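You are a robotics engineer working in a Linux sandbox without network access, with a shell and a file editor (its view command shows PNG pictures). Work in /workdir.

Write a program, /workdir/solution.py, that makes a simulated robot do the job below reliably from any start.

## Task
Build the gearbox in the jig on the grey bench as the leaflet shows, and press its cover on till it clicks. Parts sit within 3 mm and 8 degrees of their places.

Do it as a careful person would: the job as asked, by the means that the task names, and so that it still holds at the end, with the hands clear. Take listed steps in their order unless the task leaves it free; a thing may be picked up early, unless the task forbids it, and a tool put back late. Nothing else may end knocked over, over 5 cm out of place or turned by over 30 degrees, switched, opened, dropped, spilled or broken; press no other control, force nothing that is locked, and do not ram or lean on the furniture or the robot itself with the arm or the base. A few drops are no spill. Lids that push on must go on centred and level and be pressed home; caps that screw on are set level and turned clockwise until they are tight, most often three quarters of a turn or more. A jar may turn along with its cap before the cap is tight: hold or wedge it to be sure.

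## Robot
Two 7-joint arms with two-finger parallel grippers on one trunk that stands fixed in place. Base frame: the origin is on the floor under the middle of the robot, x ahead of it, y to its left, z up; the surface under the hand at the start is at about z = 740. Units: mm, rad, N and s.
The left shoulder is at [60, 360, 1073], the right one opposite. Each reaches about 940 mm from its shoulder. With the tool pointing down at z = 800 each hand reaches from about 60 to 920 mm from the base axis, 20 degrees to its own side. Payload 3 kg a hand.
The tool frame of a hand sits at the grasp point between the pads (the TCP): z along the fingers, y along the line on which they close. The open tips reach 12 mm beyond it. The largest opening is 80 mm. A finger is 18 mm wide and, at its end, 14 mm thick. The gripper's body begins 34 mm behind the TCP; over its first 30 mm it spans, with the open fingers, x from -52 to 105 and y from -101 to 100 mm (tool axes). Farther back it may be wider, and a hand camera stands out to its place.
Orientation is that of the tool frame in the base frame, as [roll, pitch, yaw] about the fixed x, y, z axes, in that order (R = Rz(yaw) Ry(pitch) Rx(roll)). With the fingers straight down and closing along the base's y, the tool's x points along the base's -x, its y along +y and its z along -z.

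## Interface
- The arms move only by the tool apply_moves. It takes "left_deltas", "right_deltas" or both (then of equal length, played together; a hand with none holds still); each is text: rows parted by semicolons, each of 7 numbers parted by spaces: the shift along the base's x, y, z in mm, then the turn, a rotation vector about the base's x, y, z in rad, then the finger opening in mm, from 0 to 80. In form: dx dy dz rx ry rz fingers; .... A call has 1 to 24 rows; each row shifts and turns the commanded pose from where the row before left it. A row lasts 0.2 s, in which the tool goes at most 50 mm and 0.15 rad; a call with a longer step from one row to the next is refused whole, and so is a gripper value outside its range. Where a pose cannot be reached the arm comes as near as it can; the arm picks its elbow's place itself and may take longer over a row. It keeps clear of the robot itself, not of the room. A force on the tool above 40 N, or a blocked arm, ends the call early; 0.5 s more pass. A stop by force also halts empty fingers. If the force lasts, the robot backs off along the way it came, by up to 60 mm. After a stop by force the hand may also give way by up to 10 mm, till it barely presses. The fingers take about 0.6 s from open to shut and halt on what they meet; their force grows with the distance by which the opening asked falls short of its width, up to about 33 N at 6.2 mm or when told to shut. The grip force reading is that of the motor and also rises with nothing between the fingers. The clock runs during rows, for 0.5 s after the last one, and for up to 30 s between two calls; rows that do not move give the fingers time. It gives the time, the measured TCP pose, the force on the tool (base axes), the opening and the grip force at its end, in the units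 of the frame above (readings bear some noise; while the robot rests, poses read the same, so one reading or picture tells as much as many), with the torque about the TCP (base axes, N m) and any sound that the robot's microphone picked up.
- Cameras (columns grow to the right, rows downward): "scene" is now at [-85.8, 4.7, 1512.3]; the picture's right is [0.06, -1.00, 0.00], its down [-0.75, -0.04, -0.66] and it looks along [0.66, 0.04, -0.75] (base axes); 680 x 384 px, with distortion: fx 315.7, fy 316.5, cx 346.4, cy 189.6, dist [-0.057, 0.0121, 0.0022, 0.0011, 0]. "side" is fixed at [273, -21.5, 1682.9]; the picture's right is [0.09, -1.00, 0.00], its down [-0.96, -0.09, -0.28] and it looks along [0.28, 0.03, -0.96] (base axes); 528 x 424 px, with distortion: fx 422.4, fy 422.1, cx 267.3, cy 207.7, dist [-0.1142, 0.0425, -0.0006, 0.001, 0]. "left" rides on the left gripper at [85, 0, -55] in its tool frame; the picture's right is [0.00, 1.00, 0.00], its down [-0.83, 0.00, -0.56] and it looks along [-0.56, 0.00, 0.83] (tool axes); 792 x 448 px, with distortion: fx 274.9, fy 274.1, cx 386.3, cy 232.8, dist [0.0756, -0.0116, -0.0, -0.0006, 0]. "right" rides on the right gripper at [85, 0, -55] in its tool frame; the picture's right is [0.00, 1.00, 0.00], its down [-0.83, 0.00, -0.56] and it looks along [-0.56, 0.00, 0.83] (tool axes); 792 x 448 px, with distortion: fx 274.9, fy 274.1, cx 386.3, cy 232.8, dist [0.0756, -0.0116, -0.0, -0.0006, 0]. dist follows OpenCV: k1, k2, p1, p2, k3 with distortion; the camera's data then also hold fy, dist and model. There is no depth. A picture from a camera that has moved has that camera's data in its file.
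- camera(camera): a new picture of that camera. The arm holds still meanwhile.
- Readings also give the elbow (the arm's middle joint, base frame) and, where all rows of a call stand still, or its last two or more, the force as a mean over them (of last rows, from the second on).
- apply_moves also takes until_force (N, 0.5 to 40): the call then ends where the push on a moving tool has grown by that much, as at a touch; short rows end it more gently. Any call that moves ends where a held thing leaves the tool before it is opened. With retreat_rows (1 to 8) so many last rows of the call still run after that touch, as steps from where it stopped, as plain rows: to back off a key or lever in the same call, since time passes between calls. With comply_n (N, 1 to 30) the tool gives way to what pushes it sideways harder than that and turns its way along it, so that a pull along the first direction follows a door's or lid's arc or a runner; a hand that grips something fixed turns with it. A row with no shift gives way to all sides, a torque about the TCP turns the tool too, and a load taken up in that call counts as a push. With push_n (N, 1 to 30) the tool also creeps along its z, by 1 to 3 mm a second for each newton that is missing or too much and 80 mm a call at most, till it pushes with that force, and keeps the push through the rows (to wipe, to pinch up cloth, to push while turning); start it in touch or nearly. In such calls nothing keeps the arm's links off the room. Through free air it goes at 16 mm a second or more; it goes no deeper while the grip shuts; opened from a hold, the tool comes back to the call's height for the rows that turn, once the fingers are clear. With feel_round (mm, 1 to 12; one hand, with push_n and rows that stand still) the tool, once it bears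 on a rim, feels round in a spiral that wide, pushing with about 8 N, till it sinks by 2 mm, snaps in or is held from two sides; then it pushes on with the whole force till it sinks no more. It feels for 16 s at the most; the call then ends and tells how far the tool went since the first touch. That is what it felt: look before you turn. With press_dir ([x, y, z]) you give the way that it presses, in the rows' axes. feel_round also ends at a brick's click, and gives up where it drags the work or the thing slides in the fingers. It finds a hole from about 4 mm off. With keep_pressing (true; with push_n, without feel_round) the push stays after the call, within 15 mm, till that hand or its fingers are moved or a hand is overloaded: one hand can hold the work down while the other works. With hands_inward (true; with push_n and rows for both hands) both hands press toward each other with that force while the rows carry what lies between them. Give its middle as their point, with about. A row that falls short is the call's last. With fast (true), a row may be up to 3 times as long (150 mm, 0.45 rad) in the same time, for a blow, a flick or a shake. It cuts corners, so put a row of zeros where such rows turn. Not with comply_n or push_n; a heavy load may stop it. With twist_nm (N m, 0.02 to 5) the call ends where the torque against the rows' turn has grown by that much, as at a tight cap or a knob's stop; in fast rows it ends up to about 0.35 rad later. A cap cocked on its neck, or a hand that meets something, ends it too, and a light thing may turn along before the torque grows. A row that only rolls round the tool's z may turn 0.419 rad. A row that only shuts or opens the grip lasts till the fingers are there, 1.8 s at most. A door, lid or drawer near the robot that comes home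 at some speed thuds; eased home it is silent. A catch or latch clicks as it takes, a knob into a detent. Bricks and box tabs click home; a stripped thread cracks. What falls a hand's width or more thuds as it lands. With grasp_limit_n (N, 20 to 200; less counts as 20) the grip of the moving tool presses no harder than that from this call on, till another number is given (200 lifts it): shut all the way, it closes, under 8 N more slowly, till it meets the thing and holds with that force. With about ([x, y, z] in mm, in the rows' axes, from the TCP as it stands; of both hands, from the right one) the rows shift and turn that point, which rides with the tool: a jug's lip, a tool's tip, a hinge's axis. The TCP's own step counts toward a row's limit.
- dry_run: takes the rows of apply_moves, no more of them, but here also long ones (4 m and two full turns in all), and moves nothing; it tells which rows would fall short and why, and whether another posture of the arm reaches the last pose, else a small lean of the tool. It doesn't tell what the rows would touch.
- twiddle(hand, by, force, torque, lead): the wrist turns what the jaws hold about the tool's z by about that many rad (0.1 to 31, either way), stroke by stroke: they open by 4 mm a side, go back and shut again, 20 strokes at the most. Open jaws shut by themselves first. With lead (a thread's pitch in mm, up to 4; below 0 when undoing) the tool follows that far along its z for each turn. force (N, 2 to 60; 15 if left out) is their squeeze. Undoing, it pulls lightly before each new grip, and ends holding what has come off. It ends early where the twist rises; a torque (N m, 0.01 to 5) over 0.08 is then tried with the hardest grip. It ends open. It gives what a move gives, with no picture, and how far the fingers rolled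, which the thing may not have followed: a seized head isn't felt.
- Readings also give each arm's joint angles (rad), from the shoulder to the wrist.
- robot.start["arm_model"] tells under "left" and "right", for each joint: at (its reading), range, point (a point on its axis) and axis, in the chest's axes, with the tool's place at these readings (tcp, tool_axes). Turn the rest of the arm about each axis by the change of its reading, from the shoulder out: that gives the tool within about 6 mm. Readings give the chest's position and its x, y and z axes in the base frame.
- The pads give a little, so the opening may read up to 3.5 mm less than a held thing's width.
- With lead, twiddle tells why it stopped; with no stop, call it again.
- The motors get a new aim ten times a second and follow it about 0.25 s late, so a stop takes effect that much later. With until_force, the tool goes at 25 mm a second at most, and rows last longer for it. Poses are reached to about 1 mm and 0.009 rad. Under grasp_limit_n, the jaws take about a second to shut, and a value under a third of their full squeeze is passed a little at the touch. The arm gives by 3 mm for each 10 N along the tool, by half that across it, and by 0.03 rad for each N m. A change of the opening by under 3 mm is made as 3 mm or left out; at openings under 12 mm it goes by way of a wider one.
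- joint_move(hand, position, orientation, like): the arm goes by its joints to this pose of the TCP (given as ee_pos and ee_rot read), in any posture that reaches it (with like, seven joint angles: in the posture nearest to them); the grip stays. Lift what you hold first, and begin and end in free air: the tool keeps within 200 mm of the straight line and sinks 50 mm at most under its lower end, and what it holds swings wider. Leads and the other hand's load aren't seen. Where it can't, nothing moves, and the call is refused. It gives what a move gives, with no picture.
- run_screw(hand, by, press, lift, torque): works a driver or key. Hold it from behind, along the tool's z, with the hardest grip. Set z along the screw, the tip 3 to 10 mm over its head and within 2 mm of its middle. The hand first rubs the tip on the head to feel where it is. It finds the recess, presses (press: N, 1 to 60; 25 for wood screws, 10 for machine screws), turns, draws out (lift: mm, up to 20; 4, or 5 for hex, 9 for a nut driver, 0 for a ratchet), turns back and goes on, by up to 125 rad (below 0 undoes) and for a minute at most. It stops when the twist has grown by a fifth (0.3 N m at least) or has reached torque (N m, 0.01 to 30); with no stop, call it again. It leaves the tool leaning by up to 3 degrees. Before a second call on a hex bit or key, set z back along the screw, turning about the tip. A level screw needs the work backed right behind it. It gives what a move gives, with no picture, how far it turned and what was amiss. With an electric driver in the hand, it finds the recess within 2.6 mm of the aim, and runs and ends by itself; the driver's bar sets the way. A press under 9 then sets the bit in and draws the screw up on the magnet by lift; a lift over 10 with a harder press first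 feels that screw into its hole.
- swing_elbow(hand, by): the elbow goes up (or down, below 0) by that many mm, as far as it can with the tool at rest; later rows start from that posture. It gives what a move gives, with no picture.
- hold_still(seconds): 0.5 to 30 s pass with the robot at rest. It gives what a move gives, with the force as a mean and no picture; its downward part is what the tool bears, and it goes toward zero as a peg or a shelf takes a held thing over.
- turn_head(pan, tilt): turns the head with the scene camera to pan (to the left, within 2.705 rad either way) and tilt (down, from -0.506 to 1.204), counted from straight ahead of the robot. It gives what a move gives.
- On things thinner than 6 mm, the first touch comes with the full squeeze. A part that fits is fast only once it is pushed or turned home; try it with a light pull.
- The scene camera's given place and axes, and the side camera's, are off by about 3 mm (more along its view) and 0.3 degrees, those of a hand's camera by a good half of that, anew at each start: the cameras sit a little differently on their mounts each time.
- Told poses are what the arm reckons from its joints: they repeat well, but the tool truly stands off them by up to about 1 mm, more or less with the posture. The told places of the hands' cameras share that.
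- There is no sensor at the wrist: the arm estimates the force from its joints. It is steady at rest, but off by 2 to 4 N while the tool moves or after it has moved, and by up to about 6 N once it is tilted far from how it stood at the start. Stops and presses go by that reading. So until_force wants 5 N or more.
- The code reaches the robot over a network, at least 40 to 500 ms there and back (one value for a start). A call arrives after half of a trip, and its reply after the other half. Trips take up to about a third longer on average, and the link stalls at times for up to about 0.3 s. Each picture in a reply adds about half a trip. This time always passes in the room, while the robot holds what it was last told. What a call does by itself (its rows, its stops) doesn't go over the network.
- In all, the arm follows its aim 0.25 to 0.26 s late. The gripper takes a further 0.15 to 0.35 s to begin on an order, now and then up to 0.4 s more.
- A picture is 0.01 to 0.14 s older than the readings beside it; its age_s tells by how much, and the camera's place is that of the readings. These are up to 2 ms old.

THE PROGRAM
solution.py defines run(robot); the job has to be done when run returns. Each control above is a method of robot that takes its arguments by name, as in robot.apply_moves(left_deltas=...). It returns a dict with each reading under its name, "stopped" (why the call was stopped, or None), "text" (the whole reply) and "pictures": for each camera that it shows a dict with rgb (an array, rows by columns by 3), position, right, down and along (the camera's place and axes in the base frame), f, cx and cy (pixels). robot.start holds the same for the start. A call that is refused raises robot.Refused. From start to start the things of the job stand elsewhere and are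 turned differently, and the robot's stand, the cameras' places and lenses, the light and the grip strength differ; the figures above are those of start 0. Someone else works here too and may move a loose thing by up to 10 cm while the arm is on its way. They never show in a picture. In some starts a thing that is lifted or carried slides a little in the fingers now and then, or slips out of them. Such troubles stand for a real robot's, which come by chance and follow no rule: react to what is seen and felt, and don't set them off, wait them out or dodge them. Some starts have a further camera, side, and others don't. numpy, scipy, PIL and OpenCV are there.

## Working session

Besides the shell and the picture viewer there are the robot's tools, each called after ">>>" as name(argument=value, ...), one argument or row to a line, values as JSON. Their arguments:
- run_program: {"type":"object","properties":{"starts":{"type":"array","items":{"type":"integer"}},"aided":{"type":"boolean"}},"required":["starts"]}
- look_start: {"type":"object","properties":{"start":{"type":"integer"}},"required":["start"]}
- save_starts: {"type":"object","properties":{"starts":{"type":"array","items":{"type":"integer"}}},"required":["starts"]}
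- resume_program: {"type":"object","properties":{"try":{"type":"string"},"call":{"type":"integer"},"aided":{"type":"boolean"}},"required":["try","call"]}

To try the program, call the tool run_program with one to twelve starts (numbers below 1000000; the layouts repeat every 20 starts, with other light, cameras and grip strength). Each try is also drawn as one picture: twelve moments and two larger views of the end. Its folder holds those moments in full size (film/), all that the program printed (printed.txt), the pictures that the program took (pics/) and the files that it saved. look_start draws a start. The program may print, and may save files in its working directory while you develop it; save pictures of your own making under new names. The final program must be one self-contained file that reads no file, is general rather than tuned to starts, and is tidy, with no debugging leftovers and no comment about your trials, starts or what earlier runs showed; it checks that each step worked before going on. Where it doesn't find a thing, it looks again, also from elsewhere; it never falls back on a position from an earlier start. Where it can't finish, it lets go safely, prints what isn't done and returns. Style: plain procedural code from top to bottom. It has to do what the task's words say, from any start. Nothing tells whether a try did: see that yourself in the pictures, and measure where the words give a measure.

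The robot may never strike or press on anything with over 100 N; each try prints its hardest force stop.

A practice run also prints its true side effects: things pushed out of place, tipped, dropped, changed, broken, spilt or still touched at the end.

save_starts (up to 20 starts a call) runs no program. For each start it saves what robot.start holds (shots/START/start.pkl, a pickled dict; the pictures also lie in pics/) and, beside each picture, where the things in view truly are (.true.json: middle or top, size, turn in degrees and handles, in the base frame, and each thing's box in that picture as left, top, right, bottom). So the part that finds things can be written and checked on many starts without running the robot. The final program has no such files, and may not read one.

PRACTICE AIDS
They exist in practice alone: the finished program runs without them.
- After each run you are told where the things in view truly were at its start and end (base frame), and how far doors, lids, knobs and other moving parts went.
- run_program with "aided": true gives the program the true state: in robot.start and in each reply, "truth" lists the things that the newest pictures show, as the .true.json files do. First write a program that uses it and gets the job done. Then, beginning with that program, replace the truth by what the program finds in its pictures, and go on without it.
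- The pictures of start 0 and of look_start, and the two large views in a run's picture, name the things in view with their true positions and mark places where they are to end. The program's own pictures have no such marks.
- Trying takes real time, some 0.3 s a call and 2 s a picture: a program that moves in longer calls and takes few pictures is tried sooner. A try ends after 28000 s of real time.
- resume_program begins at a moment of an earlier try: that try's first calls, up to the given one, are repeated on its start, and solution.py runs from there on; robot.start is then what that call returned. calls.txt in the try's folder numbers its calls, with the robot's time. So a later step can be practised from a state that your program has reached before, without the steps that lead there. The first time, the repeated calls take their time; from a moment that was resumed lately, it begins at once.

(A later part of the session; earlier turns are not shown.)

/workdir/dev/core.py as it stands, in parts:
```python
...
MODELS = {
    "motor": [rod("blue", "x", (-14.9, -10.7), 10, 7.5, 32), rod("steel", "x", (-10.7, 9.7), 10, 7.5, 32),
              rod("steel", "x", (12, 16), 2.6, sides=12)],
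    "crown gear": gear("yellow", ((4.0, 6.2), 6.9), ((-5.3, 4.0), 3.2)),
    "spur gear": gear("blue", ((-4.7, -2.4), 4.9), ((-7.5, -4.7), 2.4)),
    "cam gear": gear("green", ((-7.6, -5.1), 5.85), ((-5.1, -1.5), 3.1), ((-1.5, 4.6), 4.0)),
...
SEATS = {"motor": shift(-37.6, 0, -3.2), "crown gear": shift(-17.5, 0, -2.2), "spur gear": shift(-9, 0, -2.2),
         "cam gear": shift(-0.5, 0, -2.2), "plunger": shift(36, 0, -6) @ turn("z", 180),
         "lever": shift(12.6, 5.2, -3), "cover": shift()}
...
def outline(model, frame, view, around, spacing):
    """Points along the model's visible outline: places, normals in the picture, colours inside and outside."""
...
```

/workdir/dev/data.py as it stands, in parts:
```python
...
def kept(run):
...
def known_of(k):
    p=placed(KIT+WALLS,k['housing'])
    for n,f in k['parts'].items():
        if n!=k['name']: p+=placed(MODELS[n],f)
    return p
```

```bash
cd /workdir; cut -c1-230 runs/022_start12/log.txt | tail -32; echo; grep -n "lever" runs/022_start5/log.txt | cut -c1-230 | head -24; sed -n '/look lever/,$p' runs/022_start5/log.txt | head -30 | cut -c1-230
```

```text
 227  316 look cam gear left ['0.22', '0.74'] at [675.3 162.1 754.4] moved [ 1.6  0.7 -6.  55.7 -4.8 -9.3] T[-0.3 -0.1 -0.4] y-85 t57 H [715.1  30.7 760.2]
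 229  316 plan cam gear left RELAY c23.1 (11.7, 15.2) take [669.4 163.2 759.3] y-10 p-13 r0 put [600.5  30.3 755.9] y29 p41 r0 drop -9.9
 232  333    hand [ 0.2  0.  -0.5] [0.6 0.4 1.1] 0.27 gap 15.4 T[-0.3 -0.1 -0.4] y-85 t57 
 243  344    hand [-0.1  0.3 -1. ] [0.3 0.  0. ] 0.40 gap 9.9 T[-0.3  0.   0.6] y-86 t58 
 246  350    hand [0.1 0.2 0.3] [ 0.4 -0.1 -0.1] 0.71 gap 9.9 T[ 0.2 -0.2  0.2] y-59 t17 
 258  366 look cam gear left ['0.76', '0.70'] at [600.5  31.1 744.5] moved [-0.6  1.3 -4.6 -9.5 -0.2  0.5] T[ 0.5 -0.1 -0.5] y-63 t18 H [715.1  30.7 760.2]
 260  366 plan cam gear left seat c0.3 (12.2, 18.2) take [602.3  29.9 759.4] y-59 p0 r-9 put [713.6  29.1 773.8] y-90 p0 r0 drop 1.0
 263  376    hand [0.1 0.1 0.6] [-1.9  0.8 -0.2] 0.57 gap 18.6 T[ 0.5 -0.1 -0.5] y-63 t18 
 268  381    hand [-0.2  0.3 -0.1] [-0.9  0.2  0. ] 0.23 gap 11.2 T[ 0.4 -0.1  0.5] y-63 t20 
 269  381 !! apply_moves {} stopped in row 5 (left hand): the held thing left the tool; the commanded pose is now the measured one None
 269  383 .. take ['cam gear'] None
 278  391 look cam gear left ['0.76', '0.72'] at [601.6  32.1 744.3] moved [-0.3  1.5  0.1 -0.9 -0.1  0.8] T[ 0.4 -0.1  0.7] y-61 t14 H [715.1  30.7 760.2]
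 280  391 plan cam gear left seat c1.8 (12.2, 18.2) take [603.6  31.  759.2] y-59 p0 r-10 put [713.6  29.1 773.8] y-90 p0 r0 drop 1.0
 283  401    hand [-0.3  0.1 -0.3] [ 0.2  0.1 -0.6] 0.56 gap 18.6 T[ 0.4 -0.1  0.7] y-61 t14 
 290  409    hand [-0.2  0.8 -0.3] [-0.5 -0.3 -0.2] 0.22 gap 11.5 T[-0.  -0.3  0.7] y-62 t16 
 293  413    hand [-0.1  0.6  0.4] [-1.6  0.3 -1. ] 1.00 gap 11.5 T[ 0.5 -1.2  0.4] y-91 t13 Hagain [-0.4 -0.2 -0. ] 0.85
 315  438 look cam gear left ['1.01', '0.97'] SEAT [ 0.9 -0.1  0.   0.8 -0.4 -0.9] T[0.6 0.2 0.1] y-90 t22 H [714.5  31.2 760.1]
 332  469 look plunger right ['1.00'] at [ 675.3 -110.1  757.4] moved [ 0.1  0.3 -2.2 -3.1 -9.6  9.6] T[-0.3  0.1 -0.4] y90 t0 H [715.   30.1 760.5]
 334  469 plan plunger right seat c2.1 (7.5, 13.5) take [ 675.  -108.1  769.3] y90 p0 r-1 put [714.9  -4.  773.1] y89 p0 r0 drop 7.0
 337  474    hand [ 0.1 -0.1 -3.1] [ 0.1  2.1 -0. ] 0.95 gap 14.1 T[-0.3  0.1 -0.4] y90 t0 
 348  485    hand [ 0.  -0.2 -2.3] [-0.1  1.9  0.1] 0.86 gap 6.4 T[ 0.2  1.  -0.4] y90 t0 
 351  489    hand [ 0.  -0.2 -4.1] [-0.1  1.7  0.4] 0.98 gap 6.4 T[ 0.2  0.7 -0.9] y90 t1 Hagain [-0.8  0.1  0.3] 0.99
 362  503 look plunger right ['0.87', '0.82'] SEAT [-0.2  0.4  1.   4.5 -0.1  0. ] T[-0.6  1.2 -1.9] y90 t0 H [714.8  29.9 761.1]
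 378  528 look lever right ['0.67', '0.61', '0.24'] at [712.2 -74.4 749.5] moved [-0.5 -0.7 -2.2 -5.3 -2.8 -2.8] T[0.6 0.5 0.2] y-14 t25 H [715.   30.3 760.7]
 380  528 plan lever right seat c12.8 (6.4, 12.4) take [716.4 -75.3 760.9] y165 p-11 r0 put [720.2  18.2 775.3] y89 p11 r0 drop 5.5
 383  562    hand [ 0.1 -0.2  2.5] [ 1.  -0.1  0.4] 0.93 gap 12.2 T[0.6 0.5 0.2] y-14 t25 
 392  572    hand [-0.   0.1  1.5] [-0.4 -0.7  0.1] 0.71 gap 5.4 T[0.5 0.2 0.2] y-15 t24 
 395  578    hand [0.2 0.3 1.5] [-0.5 -0.9  0.5] 0.91 gap 5.4 T[-0.3  0.5  0.5] y-90 t2 Hagain [ 0.6  0.3 -0.1] 0.95
 411  596 look lever right ['0.64', '0.57'] SEAT [-0.8  0.5 -0.2  0.8 -0.8 -0.7] T[-0.3  0.2 -0.1] y-89 t0 H [715.4  29.6 761.1]
 419  622 look motor left ['0.98', '0.95'] SEAT [-1.8  0.  -1.3  0.   0.2 -0.7] T[-0.  -0.5  0.1] y-90 t0 H [715.4  29.6 761.1]
 419  622 NO PLAN motor
 421  632 end 669

35: 304  431 look lever right ['0.65', '0.82', '0.61'] at [580.5  85.3 755.4] moved [-29.8 -16.8 -19.4  38.   44.2 -23.9] T[ -1.9 -42.   -5.7] y-133 t53 H [614.9 -19.7 759.9]
36: 311  456 look lever right ['0.53', '0.67'] at [578.7  47.1 747.6] moved [  3.3  36.3  13.9 -41.9 -44.3  20.9] T[ 0.1 -0.2  0.4] y-133 t53 H [614.9 -19.7 759.9]
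37: 318  472 look lever right ['0.64', '0.87', '0.59'] at [572.8  84.5 749.6] moved [-21.5 -15.5 -27.1 -46.1 -12.3 129.4] T[ -0.2 -43.3  -0. ] y-133 t53 H [614.9 -19.7 759.9]
38: 318  472 .. look_at ['lever', 'right'] False
39: 350  563 look lever left ['0.67', '0.67'] at [579.2  47.2 746.9] moved [-0.2  0.8 -0.9 -3.5 -2.  -6.9] T[-0.4 -0.2  0.7] y-133 t53 H [614.9 -19.7 759.9]
40: 350  563 .. search ['lever'] True
41: 360  598 look lever right ['0.67', '0.84', '0.62'] at [577.6  81.8 753.1] moved [-23.9 -17.2 -19.3 -38.7  -8.7 134.2] T[ -5.2 -40.4  -3.6] y-133 t53 H [614.9 -19.7 759.9]
42: 367  622 look lever right ['0.12', '0.69'] at [578.6  47.2 747.4] moved [ -12.9  -32.1    5.5   41.     9.7 -129.8] T[ 0.1 -0.3  0.5] y-133 t53 H [614.9 -19.7 759.9]
43: 374  639 look lever right ['0.64', '0.82', '0.60'] at [576.6  84.3 749.5] moved [-24.1 -13.2 -25.1  44.8  44.5 -35.9] T[  2.3 -41.7  -0.5] y-133 t53 H [614.9 -19.7 759.9]
44: 374  639 .. look_at ['lever', 'right'] False
45: 406  716 look lever left ['0.64', '0.53'] at [579.1  47.2 747.1] moved [-0.4  0.3 -0.7 -3.  -3.3 -5.5] T[-0.4 -0.2  0.7] y-133 t53 H [614.9 -19.7 759.9]
46: 406  716 .. search ['lever'] True
47: 416  751 look lever right ['0.67', '0.85', '0.62'] at [572.8  83.9 751.3] moved [-22.2 -19.4 -23.   47.   59.  -34.3] T[  5.1 -41.7  -1.5] y-133 t53 H [614.9 -19.7 759.9]
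48: 423  775 look lever right ['0.48', '0.70'] at [578.6  47.2 747.6] moved [-13.1  34.9   2.1 -51.9 -57.   32.4] T[ 0.1 -0.3  0.4] y-133 t53 H [614.9 -19.7 759.9]
49: 430  791 look lever right ['0.64', '0.81', '0.57'] at [576.2  86.5 749.4] moved [-25.1 -13.8 -27.1  49.4  39.1 -30.6] T[  2.7 -43.2  -0.1] y-133 t53 H [614.9 -19.7 759.9]
50: 430  791 .. look_at ['lever', 'right'] False
51: 462  872 look lever left ['0.65', '0.67'] at [617.1   3.5 758.3] moved [ 2.4 32.4 49.  73.7 12.6 23.1] T[-41.2  44.5  -9.1] y-133 t53 H [614.9 -19.7 759.9]
52: 469  884 look lever left ['0.55', '0.67', '0.22', '0.19'] at [578.7  47.  747.5] moved [-18.3 -54.3  14.3 -79.8 -18.8 -26.9] T[0.1 0.1 0. ] y-133 t53 H [614.9 -19.7 759.9]
53: 476  911 look lever left ['0.65'] at [579.2  46.9 747. ] moved [-0.2  0.7  0.  -3.4  1.6 -1.4] T[-0.2  0.   0.4] y-133 t53 H [614.9 -19.7 759.9]
54: 476  911 .. search ['lever'] True
55: 486  940 look lever right ['0.65', '0.78', '0.62'] at [571.9  83.7 754. ] moved [-21.2 -20.5 -24.3  58.1  68.5 -22. ] T[  5.4 -41.3  -3.6] y-133 t53 H [614.9 -19.7 759.9]
56: 493  965 look lever right ['0.68', '0.69'] at [578.5  47.2 747.7] moved [ -9.   36.5  -3.  -58.6 -62.5  26.6] T[ 0.2 -0.3  0.3] y-133 t53 H [614.9 -19.7 759.9]
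57: 500  982 look lever right ['0.66', '0.86', '0.63'] at [571.4  81.6 753.2] moved [-19.9 -18.1 -23.3  49.8  69.3 -27.8] T[  5.7 -39.9  -3.1] y-133 t53 H [614.9 -19.7 759.9]
58: 500  982 .. look_at ['lever', 'right'] False
 304  431 look lever right ['0.65', '0.82', '0.61'] at [580.5  85.3 755.4] moved [-29.8 -16.8 -19.4  38.   44.2 -23.9] T[ -1.9 -42.   -5.7] y-133 t53 H [614.9 -19.7 759.9]
 311  456 look lever right ['0.53', '0.67'] at [578.7  47.1 747.6] moved [  3.3  36.3  13.9 -41.9 -44.3  20.9] T[ 0.1 -0.2  0.4] y-133 t53 H [614.9 -19.7 759.9]
 318  472 look lever right ['0.64', '0.87', '0.59'] at [572.8  84.5 749.6] moved [-21.5 -15.5 -27.1 -46.1 -12.3 129.4] T[ -0.2 -43.3  -0. ] y-133 t53 H [614.9 -19.7 759.9]
 318  472 .. look_at ['lever', 'right'] False
 350  563 look lever left ['0.67', '0.67'] at [579.2  47.2 746.9] moved [-0.2  0.8 -0.9 -3.5 -2.  -6.9] T[-0.4 -0.2  0.7] y-133 t53 H [614.9 -19.7 759.9]
 350  563 .. search ['lever'] True
 360  598 look lever right ['0.67', '0.84', '0.62'] at [577.6  81.8 753.1] moved [-23.9 -17.2 -19.3 -38.7  -8.7 134.2] T[ -5.2 -40.4  -3.6] y-133 t53 H [614.9 -19.7 759.9]
 367  622 look lever right ['0.12', '0.69'] at [578.6  47.2 747.4] moved [ -12.9  -32.1    5.5   41.     9.7 -129.8] T[ 0.1 -0.3  0.5] y-133 t53 H [614.9 -19.7 759.9]
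 374  639 look lever right ['0.64', '0.82', '0.60'] at [576.6  84.3 749.5] moved [-24.1 -13.2 -25.1  44.8  44.5 -35.9] T[  2.3 -41.7  -0.5] y-133 t53 H [614.9 -19.7 759.9]
 374  639 .. look_at ['lever', 'right'] False
 406  716 look lever left ['0.64', '0.53'] at [579.1  47.2 747.1] moved [-0.4  0.3 -0.7 -3.  -3.3 -5.5] T[-0.4 -0.2  0.7] y-133 t53 H [614.9 -19.7 759.9]
 406  716 .. search ['lever'] True
 416  751 look lever right ['0.67', '0.85', '0.62'] at [572.8  83.9 751.3] moved [-22.2 -19.4 -23.   47.   59.  -34.3] T[  5.1 -41.7  -1.5] y-133 t53 H [614.9 -19.7 759.9]
 423  775 look lever right ['0.48', '0.70'] at [578.6  47.2 747.6] moved [-13.1  34.9   2.1 -51.9 -57.   32.4] T[ 0.1 -0.3  0.4] y-133 t53 H [614.9 -19.7 759.9]
 430  791 look lever right ['0.64', '0.81', '0.57'] at [576.2  86.5 749.4] moved [-25.1 -13.8 -27.1  49.4  39.1 -30.6] T[  2.7 -43.2  -0.1] y-133 t53 H [614.9 -19.7 759.9]
 430  791 .. look_at ['lever', 'right'] False
 462  872 look lever left ['0.65', '0.67'] at [617.1   3.5 758.3] moved [ 2.4 32.4 49.  73.7 12.6 23.1] T[-41.2  44.5  -9.1] y-133 t53 H [614.9 -19.7 759.9]
 469  884 look lever left ['0.55', '0.67', '0.22', '0.19'] at [578.7  47.  747.5] moved [-18.3 -54.3  14.3 -79.8 -18.8 -26.9] T[0.1 0.1 0. ] y-133 t53 H [614.9 -19.7 759.9]
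 476  911 look lever left ['0.65'] at [579.2  46.9 747. ] moved [-0.2  0.7  0.  -3.4  1.6 -1.4] T[-0.2  0.   0.4] y-133 t53 H [614.9 -19.7 759.9]
 476  911 .. search ['lever'] True
 486  940 look lever right ['0.65', '0.78', '0.62'] at [571.9  83.7 754. ] moved [-21.2 -20.5 -24.3  58.1  68.5 -22. ] T[  5.4 -41.3  -3.6] y-133 t53 H [614.9 -19.7 759.9]
 493  965 look lever right ['0.68', '0.69'] at [578.5  47.2 747.7] moved [ -9.   36.5  -3.  -58.6 -62.5  26.6] T[ 0.2 -0.3  0.3] y-133 t53 H [614.9 -19.7 759.9]
 500  982 look lever right ['0.66', '0.86', '0.63'] at [571.4  81.6 753.2] moved [-19.9 -18.1 -23.3  49.8  69.3 -27.8] T[  5.7 -39.9  -3.1] y-133 t53 H [614.9 -19.7 759.9]
 500  982 .. look_at ['lever', 'right'] False
 532 1069 look lever left ['0.68'] at [579.4  47.  746.6] moved [-0.1  1.2 -0.4 -0.1 -1.5 -4.2] T[-0.7  0.   1.2] y-133 t53 H [614.9 -19.7 759.9]
 532 1069 .. search ['lever'] True
 542 1101 look lever right ['0.65', '0.86', '0.61'] at [574.9  83.7 751.1] moved [-23.4 -19.1 -22.  -47.7  -5.3 135.2] T[ -2.1 -42.6  -1.5] y-133 t53 H [614.9 -19.7 759.9]
 549 1128 look lever right ['0.13', '0.69'] at [578.2  47.2 747.2] moved [ -15.9  -32.8    5.8   47.3   10.9 -131.6] T[ 0.5 -0.3  0.7] y-133 t53 H [614.9 -19.7 759.9]
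 556 1145 look lever right ['0.65', '0.82', '0.61'] at [575.4  86.  749.6] moved [-25.1 -14.3 -26.2  48.9  45.3 -32.2] T[  3.3 -43.1  -0.2] y-133 t53 H [614.9 -19.7 759.9]
 556 1145 .. look_at ['lever', 'right'] False
```

```bash
cd /workdir; cat > solution.py <<'E'
import numpy as np
def show(robot, hand, name, tag):
    r = robot.camera(camera=hand)
    t = [t for t in r['truth'] if t['name'] == name]
    print(tag, r.get('t'), [(x['centre'], x['yaw'], x['tilt']) for x in t])
def run(robot):
    hand = 'right'; name = 'yellow crown gear'
    s = robot.start
    print(s['t'], s[hand + '_ee_pos'], s[hand + '_ee_rot'], s[hand + '_finger_gap'], s[hand + '_finger_force'], s[hand + '_wrist_force'])
    show(robot, hand, name, 'start')
    for k in range(6):
        r = robot.apply_moves(right_deltas='0 0 0 0 0 0 0; 0 0 0 0 0 0 0; 0 0 0 0 0 0 0')
        print(r['t'], r['stopped'], r[hand + '_ee_pos'], r[hand + '_finger_gap'], r[hand + '_finger_force'], r[hand + '_wrist_force'])
        show(robot, hand, name, k)
E
```

```text
(no output)
```

>>> resume_program(
  try="022_start14",
  call=126,
  aided=true,
)

```text
start 14: the program ran to its end; ended at 202 s after 13 calls; force stops 0; side effects: gb crown is still touched; picture: runs/023_start14/film.png
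truly, at the start (base frame, mm): pinion motor middle [515.0, 97.0, 748.0], turned -17.0 degrees; yellow crown gear middle [548.0, -153.0, 746.0], turned 128.0 degrees; blue spur gear middle [575.0, 197.0, 760.0], turned -90.0 degrees; green cam gear middle [575.0, 113.0, 760.0], turned -90.0 degrees; white plunger middle [575.0, -160.0, 757.0], turned 90.0 degrees; black lever middle [513.0, -240.0, 747.0], turned 118.0 degrees; labelled cover middle [675.0, -185.0, 754.0], turned -90.0 degrees; orange fish middle [730.0, -360.0, 759.0], turned -140.0 degrees; open housing middle [615.0, -20.0, 754.0], turned -90.0 degrees; pond disc middle [600.0, -405.0, 754.0], turned -90.0 degrees; orange fish middle [730.0, -404.0, 759.0], turned -90.0 degrees; gearbox leaflet middle [854.0, -62.0, 873.0], turned -78.0 degrees; orange fish middle [730.0, -448.0, 759.0], turned -40.0 degrees; purple fish middle [730.0, -492.0, 759.0], turned -115.0 degrees
truly, at the end (base frame, mm): pinion motor middle [615.0, 18.0, 757.0], turned -90.0 degrees; yellow crown gear middle [614.0, -2.0, 760.0], turned -91.0 degrees; blue spur gear middle [575.0, 197.0, 760.0], turned -90.0 degrees; green cam gear middle [575.0, 113.0, 760.0], turned -90.0 degrees; white plunger middle [575.0, -160.0, 757.0], turned 90.0 degrees; black lever middle [513.0, -240.0, 747.0], turned 118.0 degrees; labelled cover middle [675.0, -185.0, 754.0], turned -90.0 degrees; open housing middle [615.0, -20.0, 754.0], turned -90.0 degrees; gearbox leaflet middle [854.0, -62.0, 873.0], turned -78.0 degrees; orange fish middle [730.0, -360.0, 759.0], turned -140.0 degrees; pond disc middle [600.0, -405.0, 754.0], turned -90.0 degrees; orange fish middle [730.0, -404.0, 759.0], turned -90.0 degrees
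192.5 [619.5, -3.9, 776.2] [3.138, -0.002, -1.576] 1.3 35.9 [1.3, -0.8, 3.9]
start None [([614.0, -2.0, 760.0], -91.0, 4)]
194.0 None [619.4, -3.9, 776.1] 1.3 35.8 [1.2, -0.7, 3.9]
0 None [([614.0, -2.0, 760.0], -91.0, 4)]
195.5 None [619.4, -3.9, 776.1] 1.3 36.1 [1.4, -0.7, 3.9]
1 None [([614.0, -2.0, 760.0], -91.0, 4)]
197.0 None [619.4, -4.0, 776.0] 1.3 36.3 [1.2, -0.7, 3.9]
2 None [([614.0, -2.0, 760.0], -91.0, 5)]
198.5 None [619.3, -4.0, 776.0] 1.3 36.2 [1.2, -0.7, 3.8]
3 None [([614.0, -2.0, 760.0], -91.0, 5)]
200.0 None [619.3, -4.0, 775.9] 1.3 36.5 [1.3, -0.7, 4.0]
4 None [([614.0, -2.0, 760.0], -91.0, 5)]
201.6 None [619.3, -4.0, 775.9] 1.3 36.3 [1.2, -0.6, 3.8]
5 None [([614.0, -2.0, 760.0], -91.0, 5)]
```

```bash
cd /workdir; cat > solution.py <<'E'
import numpy as np
def show(robot, hand, name, tag):
    r = robot.camera(camera=hand)
    t = [t for t in r['truth'] if t['name'] == name]
    print('   ', tag, [(x['centre'], x['yaw'], x['tilt']) for x in t])
def run(robot):
    hand = 'left'; name = 'green cam gear'
    s = robot.start
    print(list(s))
    show(robot, hand, name, 'start')
    for k in range(10):
        r = robot.apply_moves(left_deltas='0 0 3 0 0 0 8.2; 0 0 0 0 0 0 8.2')
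        print(r['t'], r['stopped'], r[hand + '_ee_pos'], r[hand + '_finger_gap'], r[hand + '_finger_force'], r[hand + '_wrist_force'])
        show(robot, hand, name, k)
E
```

```text
(no output)
```

>>> resume_program(
  try="022_start12",
  call=267,
  aided=true,
)

```text
start 12: the program ran to its end; ended at 394 s after 21 calls; force stops 0; side effects: none; picture: runs/024_start12/film.png
truly, at the start (base frame, mm): pinion motor middle [715.0, 307.0, 748.0], turned -58.0 degrees; yellow crown gear middle [587.0, -59.0, 745.0], turned -1.0 degrees; blue spur gear middle [675.0, 247.0, 760.0], turned -90.0 degrees; green cam gear middle [675.0, 163.0, 760.0], turned -90.0 degrees; white plunger middle [675.0, -110.0, 757.0], turned 90.0 degrees; black lever middle [717.0, -75.0, 747.0], turned -14.0 degrees; labelled cover middle [775.0, -135.0, 754.0], turned -90.0 degrees; open housing middle [715.0, 30.0, 754.0], turned -90.0 degrees; pond disc middle [700.0, -355.0, 754.0], turned -90.0 degrees
truly, at the end (base frame, mm): pinion motor middle [716.0, 68.0, 757.0], turned -91.0 degrees; yellow crown gear middle [716.0, 48.0, 758.0], turned -91.0 degrees; blue spur gear middle [715.0, 39.0, 758.0], turned -90.0 degrees; green cam gear middle [601.0, 36.0, 745.0], turned -59.0 degrees; white plunger middle [675.0, -110.0, 757.0], turned 90.0 degrees; black lever middle [717.0, -75.0, 747.0], turned -14.0 degrees; labelled cover middle [775.0, -135.0, 754.0], turned -90.0 degrees; open housing middle [715.0, 30.0, 754.0], turned -90.0 degrees; gearbox leaflet middle [953.0, 26.0, 873.0], turned -104.0 degrees; pond disc middle [700.0, -355.0, 754.0], turned -90.0 degrees; game motor middle [666.0, -730.0, 748.0], turned -4.0 degrees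; orange fish middle [830.0, -310.0, 759.0], turned -140.0 degrees; game tub middle [715.0, -569.0, 755.0], turned -90.0 degrees; orange fish middle [830.0, -354.0, 759.0], turned -90.0 degrees
['stopped', 'text', 't', 'left_ee_pos', 'left_ee_rot', 'left_wrist_force', 'left_mean force', 'left_moment', 'left_finger_gap', 'left_finger_force', 'left_joint angles', 'left_elbow', 'right_ee_pos', 'right_ee_rot', 'right_wrist_force', 'right_mean force', 'right_moment', 'right_finger_gap', 'right_finger_force', 'right_joint angles', 'right_elbow', "left joints allow a turn about the tool's z of", 'chest position', 'chest axes', 'head pan, tilt', 'truth', 'pictures', 'arm_model']
    start [([601.0, 31.0, 745.0], -63.0, 20)]
382.5 None [602.2, 30.0, 762.0] 11.2 20.1 [-1.4, -1.4, -1.4]
    0 [([601.0, 31.0, 747.0], -63.0, 20)]
383.8 None [602.4, 29.8, 764.9] 11.2 21.1 [-0.3, -0.9, -1.5]
    1 [([601.0, 31.0, 750.0], -63.0, 20)]
384.9 stopped in row 2 (left hand): the held thing left the tool; the commanded pose is now the measured one [602.3, 30.0, 768.6] 5.4 0.2 [-0.2, -1.1, -1.3]
    2 [([601.0, 36.0, 745.0], -59.0, 39)]
386.1 None [602.3, 29.6, 771.3] 9.0 0.1 [0.1, -0.3, -1.9]
    3 [([601.0, 36.0, 745.0], -59.0, 39)]
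387.3 None [602.4, 29.6, 774.1] 9.0 0.1 [0.0, -0.6, -2.4]
    4 [([601.0, 36.0, 745.0], -59.0, 39)]
388.5 None [602.2, 29.7, 777.5] 9.0 0.1 [-1.2, -1.5, -3.1]
    5 [([601.0, 36.0, 745.0], -59.0, 39)]
389.8 None [602.2, 29.8, 779.7] 9.0 0.0 [-1.9, -1.3, -3.6]
    6 [([601.0, 36.0, 745.0], -59.0, 39)]
391.0 None [602.1, 29.8, 782.9] 9.0 0.1 [-2.6, -1.3, -2.8]
    7 [([601.0, 36.0, 745.0], -59.0, 39)]
392.2 None [602.2, 29.8, 786.0] 9.0 0.1 [-2.0, -2.4, -2.8]
    8 [([601.0, 36.0, 745.0], -59.0, 39)]
393.4 None [602.3, 29.9, 789.3] 9.0 0.1 [-1.6, -0.7, -4.4]
    9 [([601.0, 36.0, 745.0], -59.0, 39)]
```

```bash
cd /workdir; cat > solution.py <<'E'
import numpy as np
def show(robot, hand, name, tag):
    r = robot.camera(camera=hand)
    t = [t for t in r['truth'] if t['name'] == name]
    print('   ', tag, [(x['centre'], x['yaw'], x['tilt']) for x in t])
def run(robot):
    hand = 'left'; name = 'green cam gear'
    show(robot, hand, name, 'start')
    r = robot.apply_moves(left_deltas='0 0 0 0 0 0 18; 0 0 0 0 0 0 18; 0 0 0 0 0 0 18')
    r = robot.apply_moves(left_deltas='0 0 -1 0 0 0 18; 0 0 0 0 0 0 18')
    r = robot.apply_moves(left_deltas='0 0 0 0 0 0 8.2; 0 0 0 0 0 0 8.2')
    for k in range(12):
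        r = robot.apply_moves(left_deltas='0 0 %d 0 0 0 8.2; 0 0 0 0 0 0 8.2' % (1 if k < 8 else 5))
        print(r['t'], r['stopped'], r[hand + '_ee_pos'], r[hand + '_finger_gap'], r[hand + '_finger_force'], r[hand + '_wrist_force'])
        if k == 6: r = robot.hold_still(seconds=10); print(r['t'], r['stopped'], r[hand + '_finger_gap'])
        if k % 3 == 0: show(robot, hand, name, k)
E
```

```text
(no output)
```

>>> resume_program(
  try="022_start12",
  call=267,
  aided=true,
)

```text
start 12: the program ran to its end; ended at 410 s after 21 calls; force stops 0; side effects: gb cam is still touched; picture: runs/025_start12/film.png
truly, at the start (base frame, mm): pinion motor middle [715.0, 307.0, 748.0], turned -58.0 degrees; yellow crown gear middle [587.0, -59.0, 745.0], turned -1.0 degrees; blue spur gear middle [675.0, 247.0, 760.0], turned -90.0 degrees; green cam gear middle [675.0, 163.0, 760.0], turned -90.0 degrees; white plunger middle [675.0, -110.0, 757.0], turned 90.0 degrees; black lever middle [717.0, -75.0, 747.0], turned -14.0 degrees; labelled cover middle [775.0, -135.0, 754.0], turned -90.0 degrees; open housing middle [715.0, 30.0, 754.0], turned -90.0 degrees; pond disc middle [700.0, -355.0, 754.0], turned -90.0 degrees
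truly, at the end (base frame, mm): pinion motor middle [716.0, 68.0, 757.0], turned -91.0 degrees; yellow crown gear middle [716.0, 48.0, 758.0], turned -91.0 degrees; blue spur gear middle [715.0, 39.0, 758.0], turned -90.0 degrees; green cam gear middle [602.0, 31.0, 773.0], turned -62.0 degrees; white plunger middle [675.0, -110.0, 757.0], turned 90.0 degrees; black lever middle [717.0, -75.0, 747.0], turned -14.0 degrees; labelled cover middle [775.0, -135.0, 754.0], turned -90.0 degrees; open housing middle [715.0, 30.0, 754.0], turned -90.0 degrees; gearbox leaflet middle [953.0, 26.0, 873.0], turned -104.0 degrees; pond disc middle [700.0, -355.0, 754.0], turned -90.0 degrees; game motor middle [666.0, -730.0, 748.0], turned -4.0 degrees; orange fish middle [830.0, -310.0, 759.0], turned -140.0 degrees; game tub middle [715.0, -569.0, 755.0], turned -90.0 degrees; orange fish middle [830.0, -354.0, 759.0], turned -90.0 degrees
    start [([601.0, 31.0, 745.0], -63.0, 20)]
386.9 None [602.2, 29.8, 759.5] 11.5 18.3 [-0.8, -0.6, -1.4]
    0 [([601.0, 31.0, 746.0], -63.0, 18)]
388.1 None [602.4, 29.7, 760.5] 11.5 17.5 [-0.9, -0.4, -1.4]
389.1 None [602.2, 29.5, 761.3] 11.5 17.5 [-0.5, 0.1, -1.0]
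390.2 None [602.5, 29.5, 762.3] 11.5 17.9 [-0.7, -0.1, -1.1]
    3 [([601.0, 31.0, 749.0], -63.0, 18)]
391.4 None [602.4, 29.7, 763.3] 11.5 17.8 [-0.3, 0.2, -1.3]
392.4 None [602.5, 29.8, 764.4] 11.5 17.5 [-0.3, 0.6, -1.6]
393.4 None [602.5, 29.6, 765.3] 11.5 18.2 [0.0, 1.1, -2.4]
404.1 None 11.5
    6 [([601.0, 31.0, 752.0], -63.0, 18)]
405.2 None [602.3, 29.8, 766.3] 11.5 17.7 [-0.3, 0.6, -1.8]
406.3 None [602.2, 29.6, 771.2] 11.5 17.8 [-1.4, -0.6, -2.2]
407.3 None [602.4, 29.8, 776.7] 11.5 18.3 [-1.5, 1.0, -2.6]
    9 [([601.0, 31.0, 763.0], -63.0, 18)]
408.6 None [602.1, 29.8, 781.5] 11.5 18.2 [-1.6, 0.1, -0.9]
409.6 None [602.9, 29.6, 786.4] 11.5 17.4 [-2.2, 0.2, -0.8]
```

```bash
cd /workdir/dev; cat data.py viz.py; cat /tmp/k.py; cat /tmp/t4.py; cat /tmp/p.py
```

```text
import sys; sys.path.insert(0,'/workdir/dev')
import pickle, numpy as np
from viz import *
def load(s):
    V,T,S,M=pickle.load(open(f'/workdir/survey/{s}.pkl','rb'))
    cam=np.eye(4); cam[:3,:3]=np.array([S['right'],S['down'],S['along']]).T; cam[:3,3]=S['position']
    return V,T,make_view(S,cam)
NAMES={'motor':'pinion motor','crown gear':'yellow crown gear','spur gear':'blue spur gear','cam gear':'green cam gear','plunger':'white plunger','lever':'black lever','cover':'labelled cover','housing':'open housing'}
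def tframe(T,name):
    t=T[NAMES[name]]; F = shift(*t['centre']) @ turn('z', t['yaw'])
    if 'crown' in name: F = F @ turn('x', 20.5 if t['tilt']>10 else t['tilt'])
    if 'lever' in name: F = F @ (turn('y', t['tilt']) if t['tilt']<80 else turn('x',90)) @ shift(-5, 0, .75)
    if 'cover' in name: F = F @ turn('x',t['tilt']) @ shift(0, 0, -4.5)
    if 'housing' in name: F = F @ shift(0, 0, 6)
    return F
def load2(s): return pickle.load(open(f'/workdir/survey2/{s}.pkl','rb'))
def dd(a,b):
    d=difference(a,b); d[3:]*=57.3; return d
def leaf(T):
    t=T['gearbox leaflet']; return shift(*t['centre'][:2],740)@turn('z',t['yaw']+90)@shift(-96.5)
def kept(run):
    out=[]
    with open(f'/workdir/runs/{run}/keep.pkl','rb') as f:
        while True:
            try: k=pickle.load(f)
            except EOFError: break
            for v in k['views']: v['rgb']=cv2.imdecode(v['rgb'],1)
            k['run']=run; out.append(k)
    return out
def known_of(k):
    p=placed(KIT+WALLS,k['housing'])
    for n,f in k['parts'].items():
        if n!=k['name']: p+=placed(MODELS[n],f)
    return p
import sys; sys.path.insert(0,'/workdir/dev')
import numpy as np, cv2
import core
from core import *
np.set_printoptions(precision=2, suppress=True, linewidth=170)
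def zoom(view, target, w, h, s, marks=(), gamma=.75, right=None):
    """Virtual view centred on target with s px/mm; marks = list of (points, rgb)."""
    t=np.asarray(target,float); eye=view['camera'][:3,3]; d=t-eye; n=unit(d)
    r=unit(np.cross(n,[0,0,1.])) if right is None else unit(np.asarray(right,float)-n*(n@np.asarray(right,float)))
    dn=np.cross(n,r)
    U,V=np.meshgrid((np.arange(int(w*s))+.5)/s-w/2,(np.arange(int(h*s))+.5)/s-h/2)
    im=sample(view['rgb'],project(view,t+U[...,None]*r+V[...,None]*dn))
    im=(255*(im/255.)**gamma).astype(np.uint8)
    for P,c in marks:
        if len(P)==0: continue
        Q=np.asarray(P)-eye; Q=Q*(d@d)/(Q@d)[:,None]-d
        for a,b in zip((Q@r+w/2)*s-.5,(Q@dn+h/2)*s-.5):
            if 0<=a<im.shape[1]-1 and 0<=b<im.shape[0]-1: im[int(round(b)),int(round(a))]=c
    return im
def over(view, model, frame, w, h, s, around=(), target=None, **k):
    P=outline(model,frame,view,around,2.5/s)[0]
    return zoom(view, frame[:3,3] if target is None else target, w,h,s,[(P,(0,255,255))],**k)
def flat(view, frame, w, h, s, gamma=.75):
    U,V=np.meshgrid((np.arange(int(w*s))+.5)/s-w/2,h/2-(np.arange(int(h*s))+.5)/s)
    im=sample(view['rgb'],project(view,carry(frame,np.stack([U,V,0*U],-1))))
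    return (255*(im/255.)**gamma).astype(np.uint8)
def sheet(ims,cols,out='/tmp/a.png',labels=None):
    H=max(i.shape[0] for i in ims); W=max(i.shape[1] for i in ims)
    ims=[np.ascontiguousarray(np.pad(i,((0,H-i.shape[0]),(0,W-i.shape[1]),(0,0)))[:,:,::-1]) for i in ims]
    if labels:
        for i,l in zip(ims,labels): cv2.putText(i,str(l),(3,14),0,0.45,(0,255,255),1)
    while len(ims)%cols: ims.append(ims[0]*0)
    cv2.imwrite(out,np.vstack([np.hstack(ims[i:i+cols]) for i in range(0,len(ims),cols)]))
import sys; sys.path.insert(0,'/workdir/dev')
from data import *
ims=[];lab=[]
for a in sys.argv[1:]:
    run,calls=a.split(':'); K=kept(run)
    for c in calls.split(','):
        seat=c.endswith('s'); c=int(c.rstrip('s'))
        for k in K:
            if k['call']==c:
                n=k['name']; F=k['housing']@SEATS[n] if seat else k['frame']; e=140 if n=='cover' else 50
                for v in k['views']:
                    ims.append(over(v,MODELS[n],F,e,e*.8,300/e,around=known_of(k),right=v['camera'][:3,0])); lab.append(f'{c} {n}')
sheet(ims,5 if len(ims)%3 else 3 if len(ims)<10 else 6,labels=lab)
import sys; sys.path.insert(0,'/workdir/dev')
from data import *
import time
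exec(open('/workdir/dev/find.py').read())
def err(n,F,T):
    G=tframe(T,n); c=(5,0,-.75) if n=='lever' else (0,0,4.5) if n=='cover' else (0,0,0)
    ax=1 if 'gear' in n else 0
    return '%4.1f %3.0f/%3.0f'%(np.linalg.norm(carry(F,c)-carry(G,c)),np.degrees(np.arccos(np.clip(F[:3,ax]@G[:3,ax],-1,1))),np.degrees(np.arccos(np.clip(F[:3,2]@G[:3,2],-1,1))) if ax==0 else 0)
mode=sys.argv[1]
R={}
for s in map(int,sys.argv[2:]):
    V,T,S,C=load2(s)
    H=tframe(T,'housing'); known=placed(KIT+HOUSING,H); L=leaf(T)
    out=[]; t0=time.time()
    for n in MODELS:
        c=np.array(T[NAMES[n]]['centre'])
        r=find_part(n,V,(610,0),(260,440),known) if mode=='s' else find_part(n,C[n],c[:2]+(4,-3),(75,75) if n=='cover' else (35,35),known)
        R[s,n]=r
        out.append(f'{n[:3]} '+(err(n,r[0][0],T)+' '+'/'.join('%.2f'%x[1] for x in r[:2]) if r else 'none'))
    print('%2d %2.0fs'%(s,time.time()-t0),' | '.join(out),flush=True)
pickle.dump(R,open(f'/tmp/R{mode}.pkl','wb'))
import sys; sys.path.insert(0,'/workdir/dev')
from data import *
import time
exec(open('/workdir/dev/find.py').read())
exec(open('/workdir/dev/plan.py').read())
import os
def poses(s):
    f=f'/tmp/poses{s}.pkl'
    if not os.path.exists(f):
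        V,T,S,C=load2(s); H=tframe(T,'housing'); P={}
        for n in MODELS:
            c=np.array(T[NAMES[n]]['centre'])
            r=find_part(n,C[n],c[:2],(75,75) if n=='cover' else (35,35),placed(KIT+WALLS,H))
            P[n]=r[0][0] if r[0][1]>.46 else tframe(T,n)
            if r[0][1]<.55: print('low',s,n,r[0][1])
        pickle.dump((H,leaf(T),P),open(f,'wb'))
    return pickle.load(open(f,'rb'))
def descr(F): 
    return 'yaw %d tilt %d/%d'%(heading(F[:3,1])-90,np.degrees(np.arcsin(F[2,0])),np.degrees(np.arcsin(F[2,1])))
if __name__=='__main__':
  for s in map(int,sys.argv[1:]):
    H,L,P=poses(s)
    state['housing']=H
    state['doubts']=[]; state['clutter']=[]; state['leaflets']=placed(LEAFLET,L@shift(-3))+placed([block('',(315,900),(-120,135),(-20,16))],H)
    state['parts']={n:levelled(n,f) for n,f in P.items()}
    out=[]; t0=time.time()
    for n in MODELS:
        p=choose(n)
        if p is None: out.append(f'\n    {n}: NONE')
        elif not p['seats'] or p['cost']>9: out.append(f"\n    {n}: {'seat' if p['seats'] else 'RELAY'} {p['cost']:.1f} {p['hand']} w{p['gaps']} take {descr(p['take'])} room {room(p['take'],p['gaps'],obstacles(n)):.1f} strain {strain(p['hand'],p['take']):.2f} put {p['put'][:3,3].round()} {descr(p['put'])}")
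        state['parts'][n]=H@SEATS[n]
    print(s,round(time.time()-t0,1),''.join(out),flush=True)
```

```bash
cd /workdir/dev; OMP_NUM_THREADS=1 python /tmp/k.py 022_start5:304,311 2>&1 | tail -5
```

```text
(no output)
```

View /tmp/a.png

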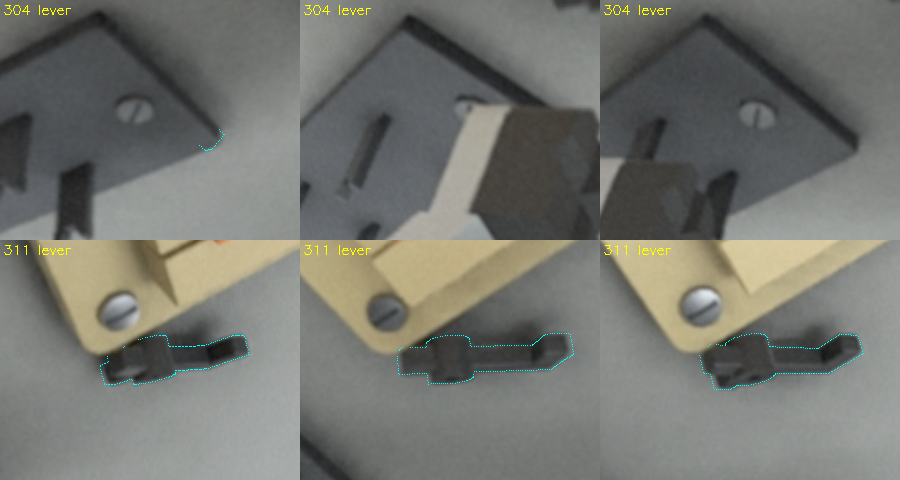

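```bash
cd /workdir/dev; cat > /tmp/k4.py <<'E'
import sys; sys.path.insert(0,'/workdir/dev')
from data import *
import collections
R=collections.defaultdict(list)
for run in sys.argv[1:]:
    for k in kept(run):
        n=k['name']; kn=known_of(k)
        L=[len(outline(MODELS[n],k['frame'],v,kn,0.5)[0])*0.5 for v in k['views']]
        seat=np.linalg.norm((k['housing']@SEATS[n]-k['frame'])[:3,3])<8
        R[n,k['tag'],bool(seat)].append(int(np.mean(L)))
for key in sorted(R): print(key, sorted(R[key])[:30])
E
OMP_NUM_THREADS=1 python /tmp/k4.py 022_start0 022_start5 022_start12 021_start14
```

```text
('cam gear', 'hand', False) [15, 36, 43, 44, 46, 49, 49, 50, 51, 51, 68, 85, 86, 87, 91, 92]
('cam gear', 'look', False) [62, 73, 75, 75, 85, 85]
('cam gear', 'look', True) [59, 59, 60, 67]
('cover', 'hand', False) [211, 214, 215, 216, 219, 219, 229, 238, 286]
('cover', 'hand', True) [130, 150, 161, 162, 163, 174, 179, 182, 195, 210, 211, 224]
('cover', 'look', False) [266]
('cover', 'look', True) [115, 116, 123, 127, 129, 129, 130, 131, 131, 143, 147, 151, 152]
('crown gear', 'hand', False) [15, 15, 31, 31, 31, 31, 32, 32, 86, 89, 90, 90]
('crown gear', 'look', False) [25, 76, 83, 84, 84]
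('crown gear', 'look', True) [55, 56, 63, 73]
('lever', 'hand', False) [52, 54, 54, 56, 82, 85]
('lever', 'look', False) [2, 3, 4, 4, 4, 4, 4, 5, 5, 6, 6, 6, 6, 6, 6, 7, 7, 7, 7, 7, 7, 9, 9, 10, 10, 10, 10, 10, 12, 14]
('lever', 'look', True) [53, 57, 57]
('motor', 'hand', False) [81, 83, 84, 85, 86, 88, 90, 90, 131, 132, 132, 134]
('motor', 'look', False) [133, 134, 134, 136]
('motor', 'look', True) [77, 84, 84, 85, 92, 104]
('plunger', 'hand', False) [31, 31, 31, 31, 32, 37, 84, 88, 89]
('plunger', 'look', False) [86, 86, 87]
('plunger', 'look', True) [59, 70, 88, 88]
('spur gear', 'hand', False) [31, 31, 33, 36, 36, 37, 65, 67, 69]
('spur gear', 'look', False) [58, 62, 62]
('spur gear', 'look', True) [44, 46, 50, 51]
```

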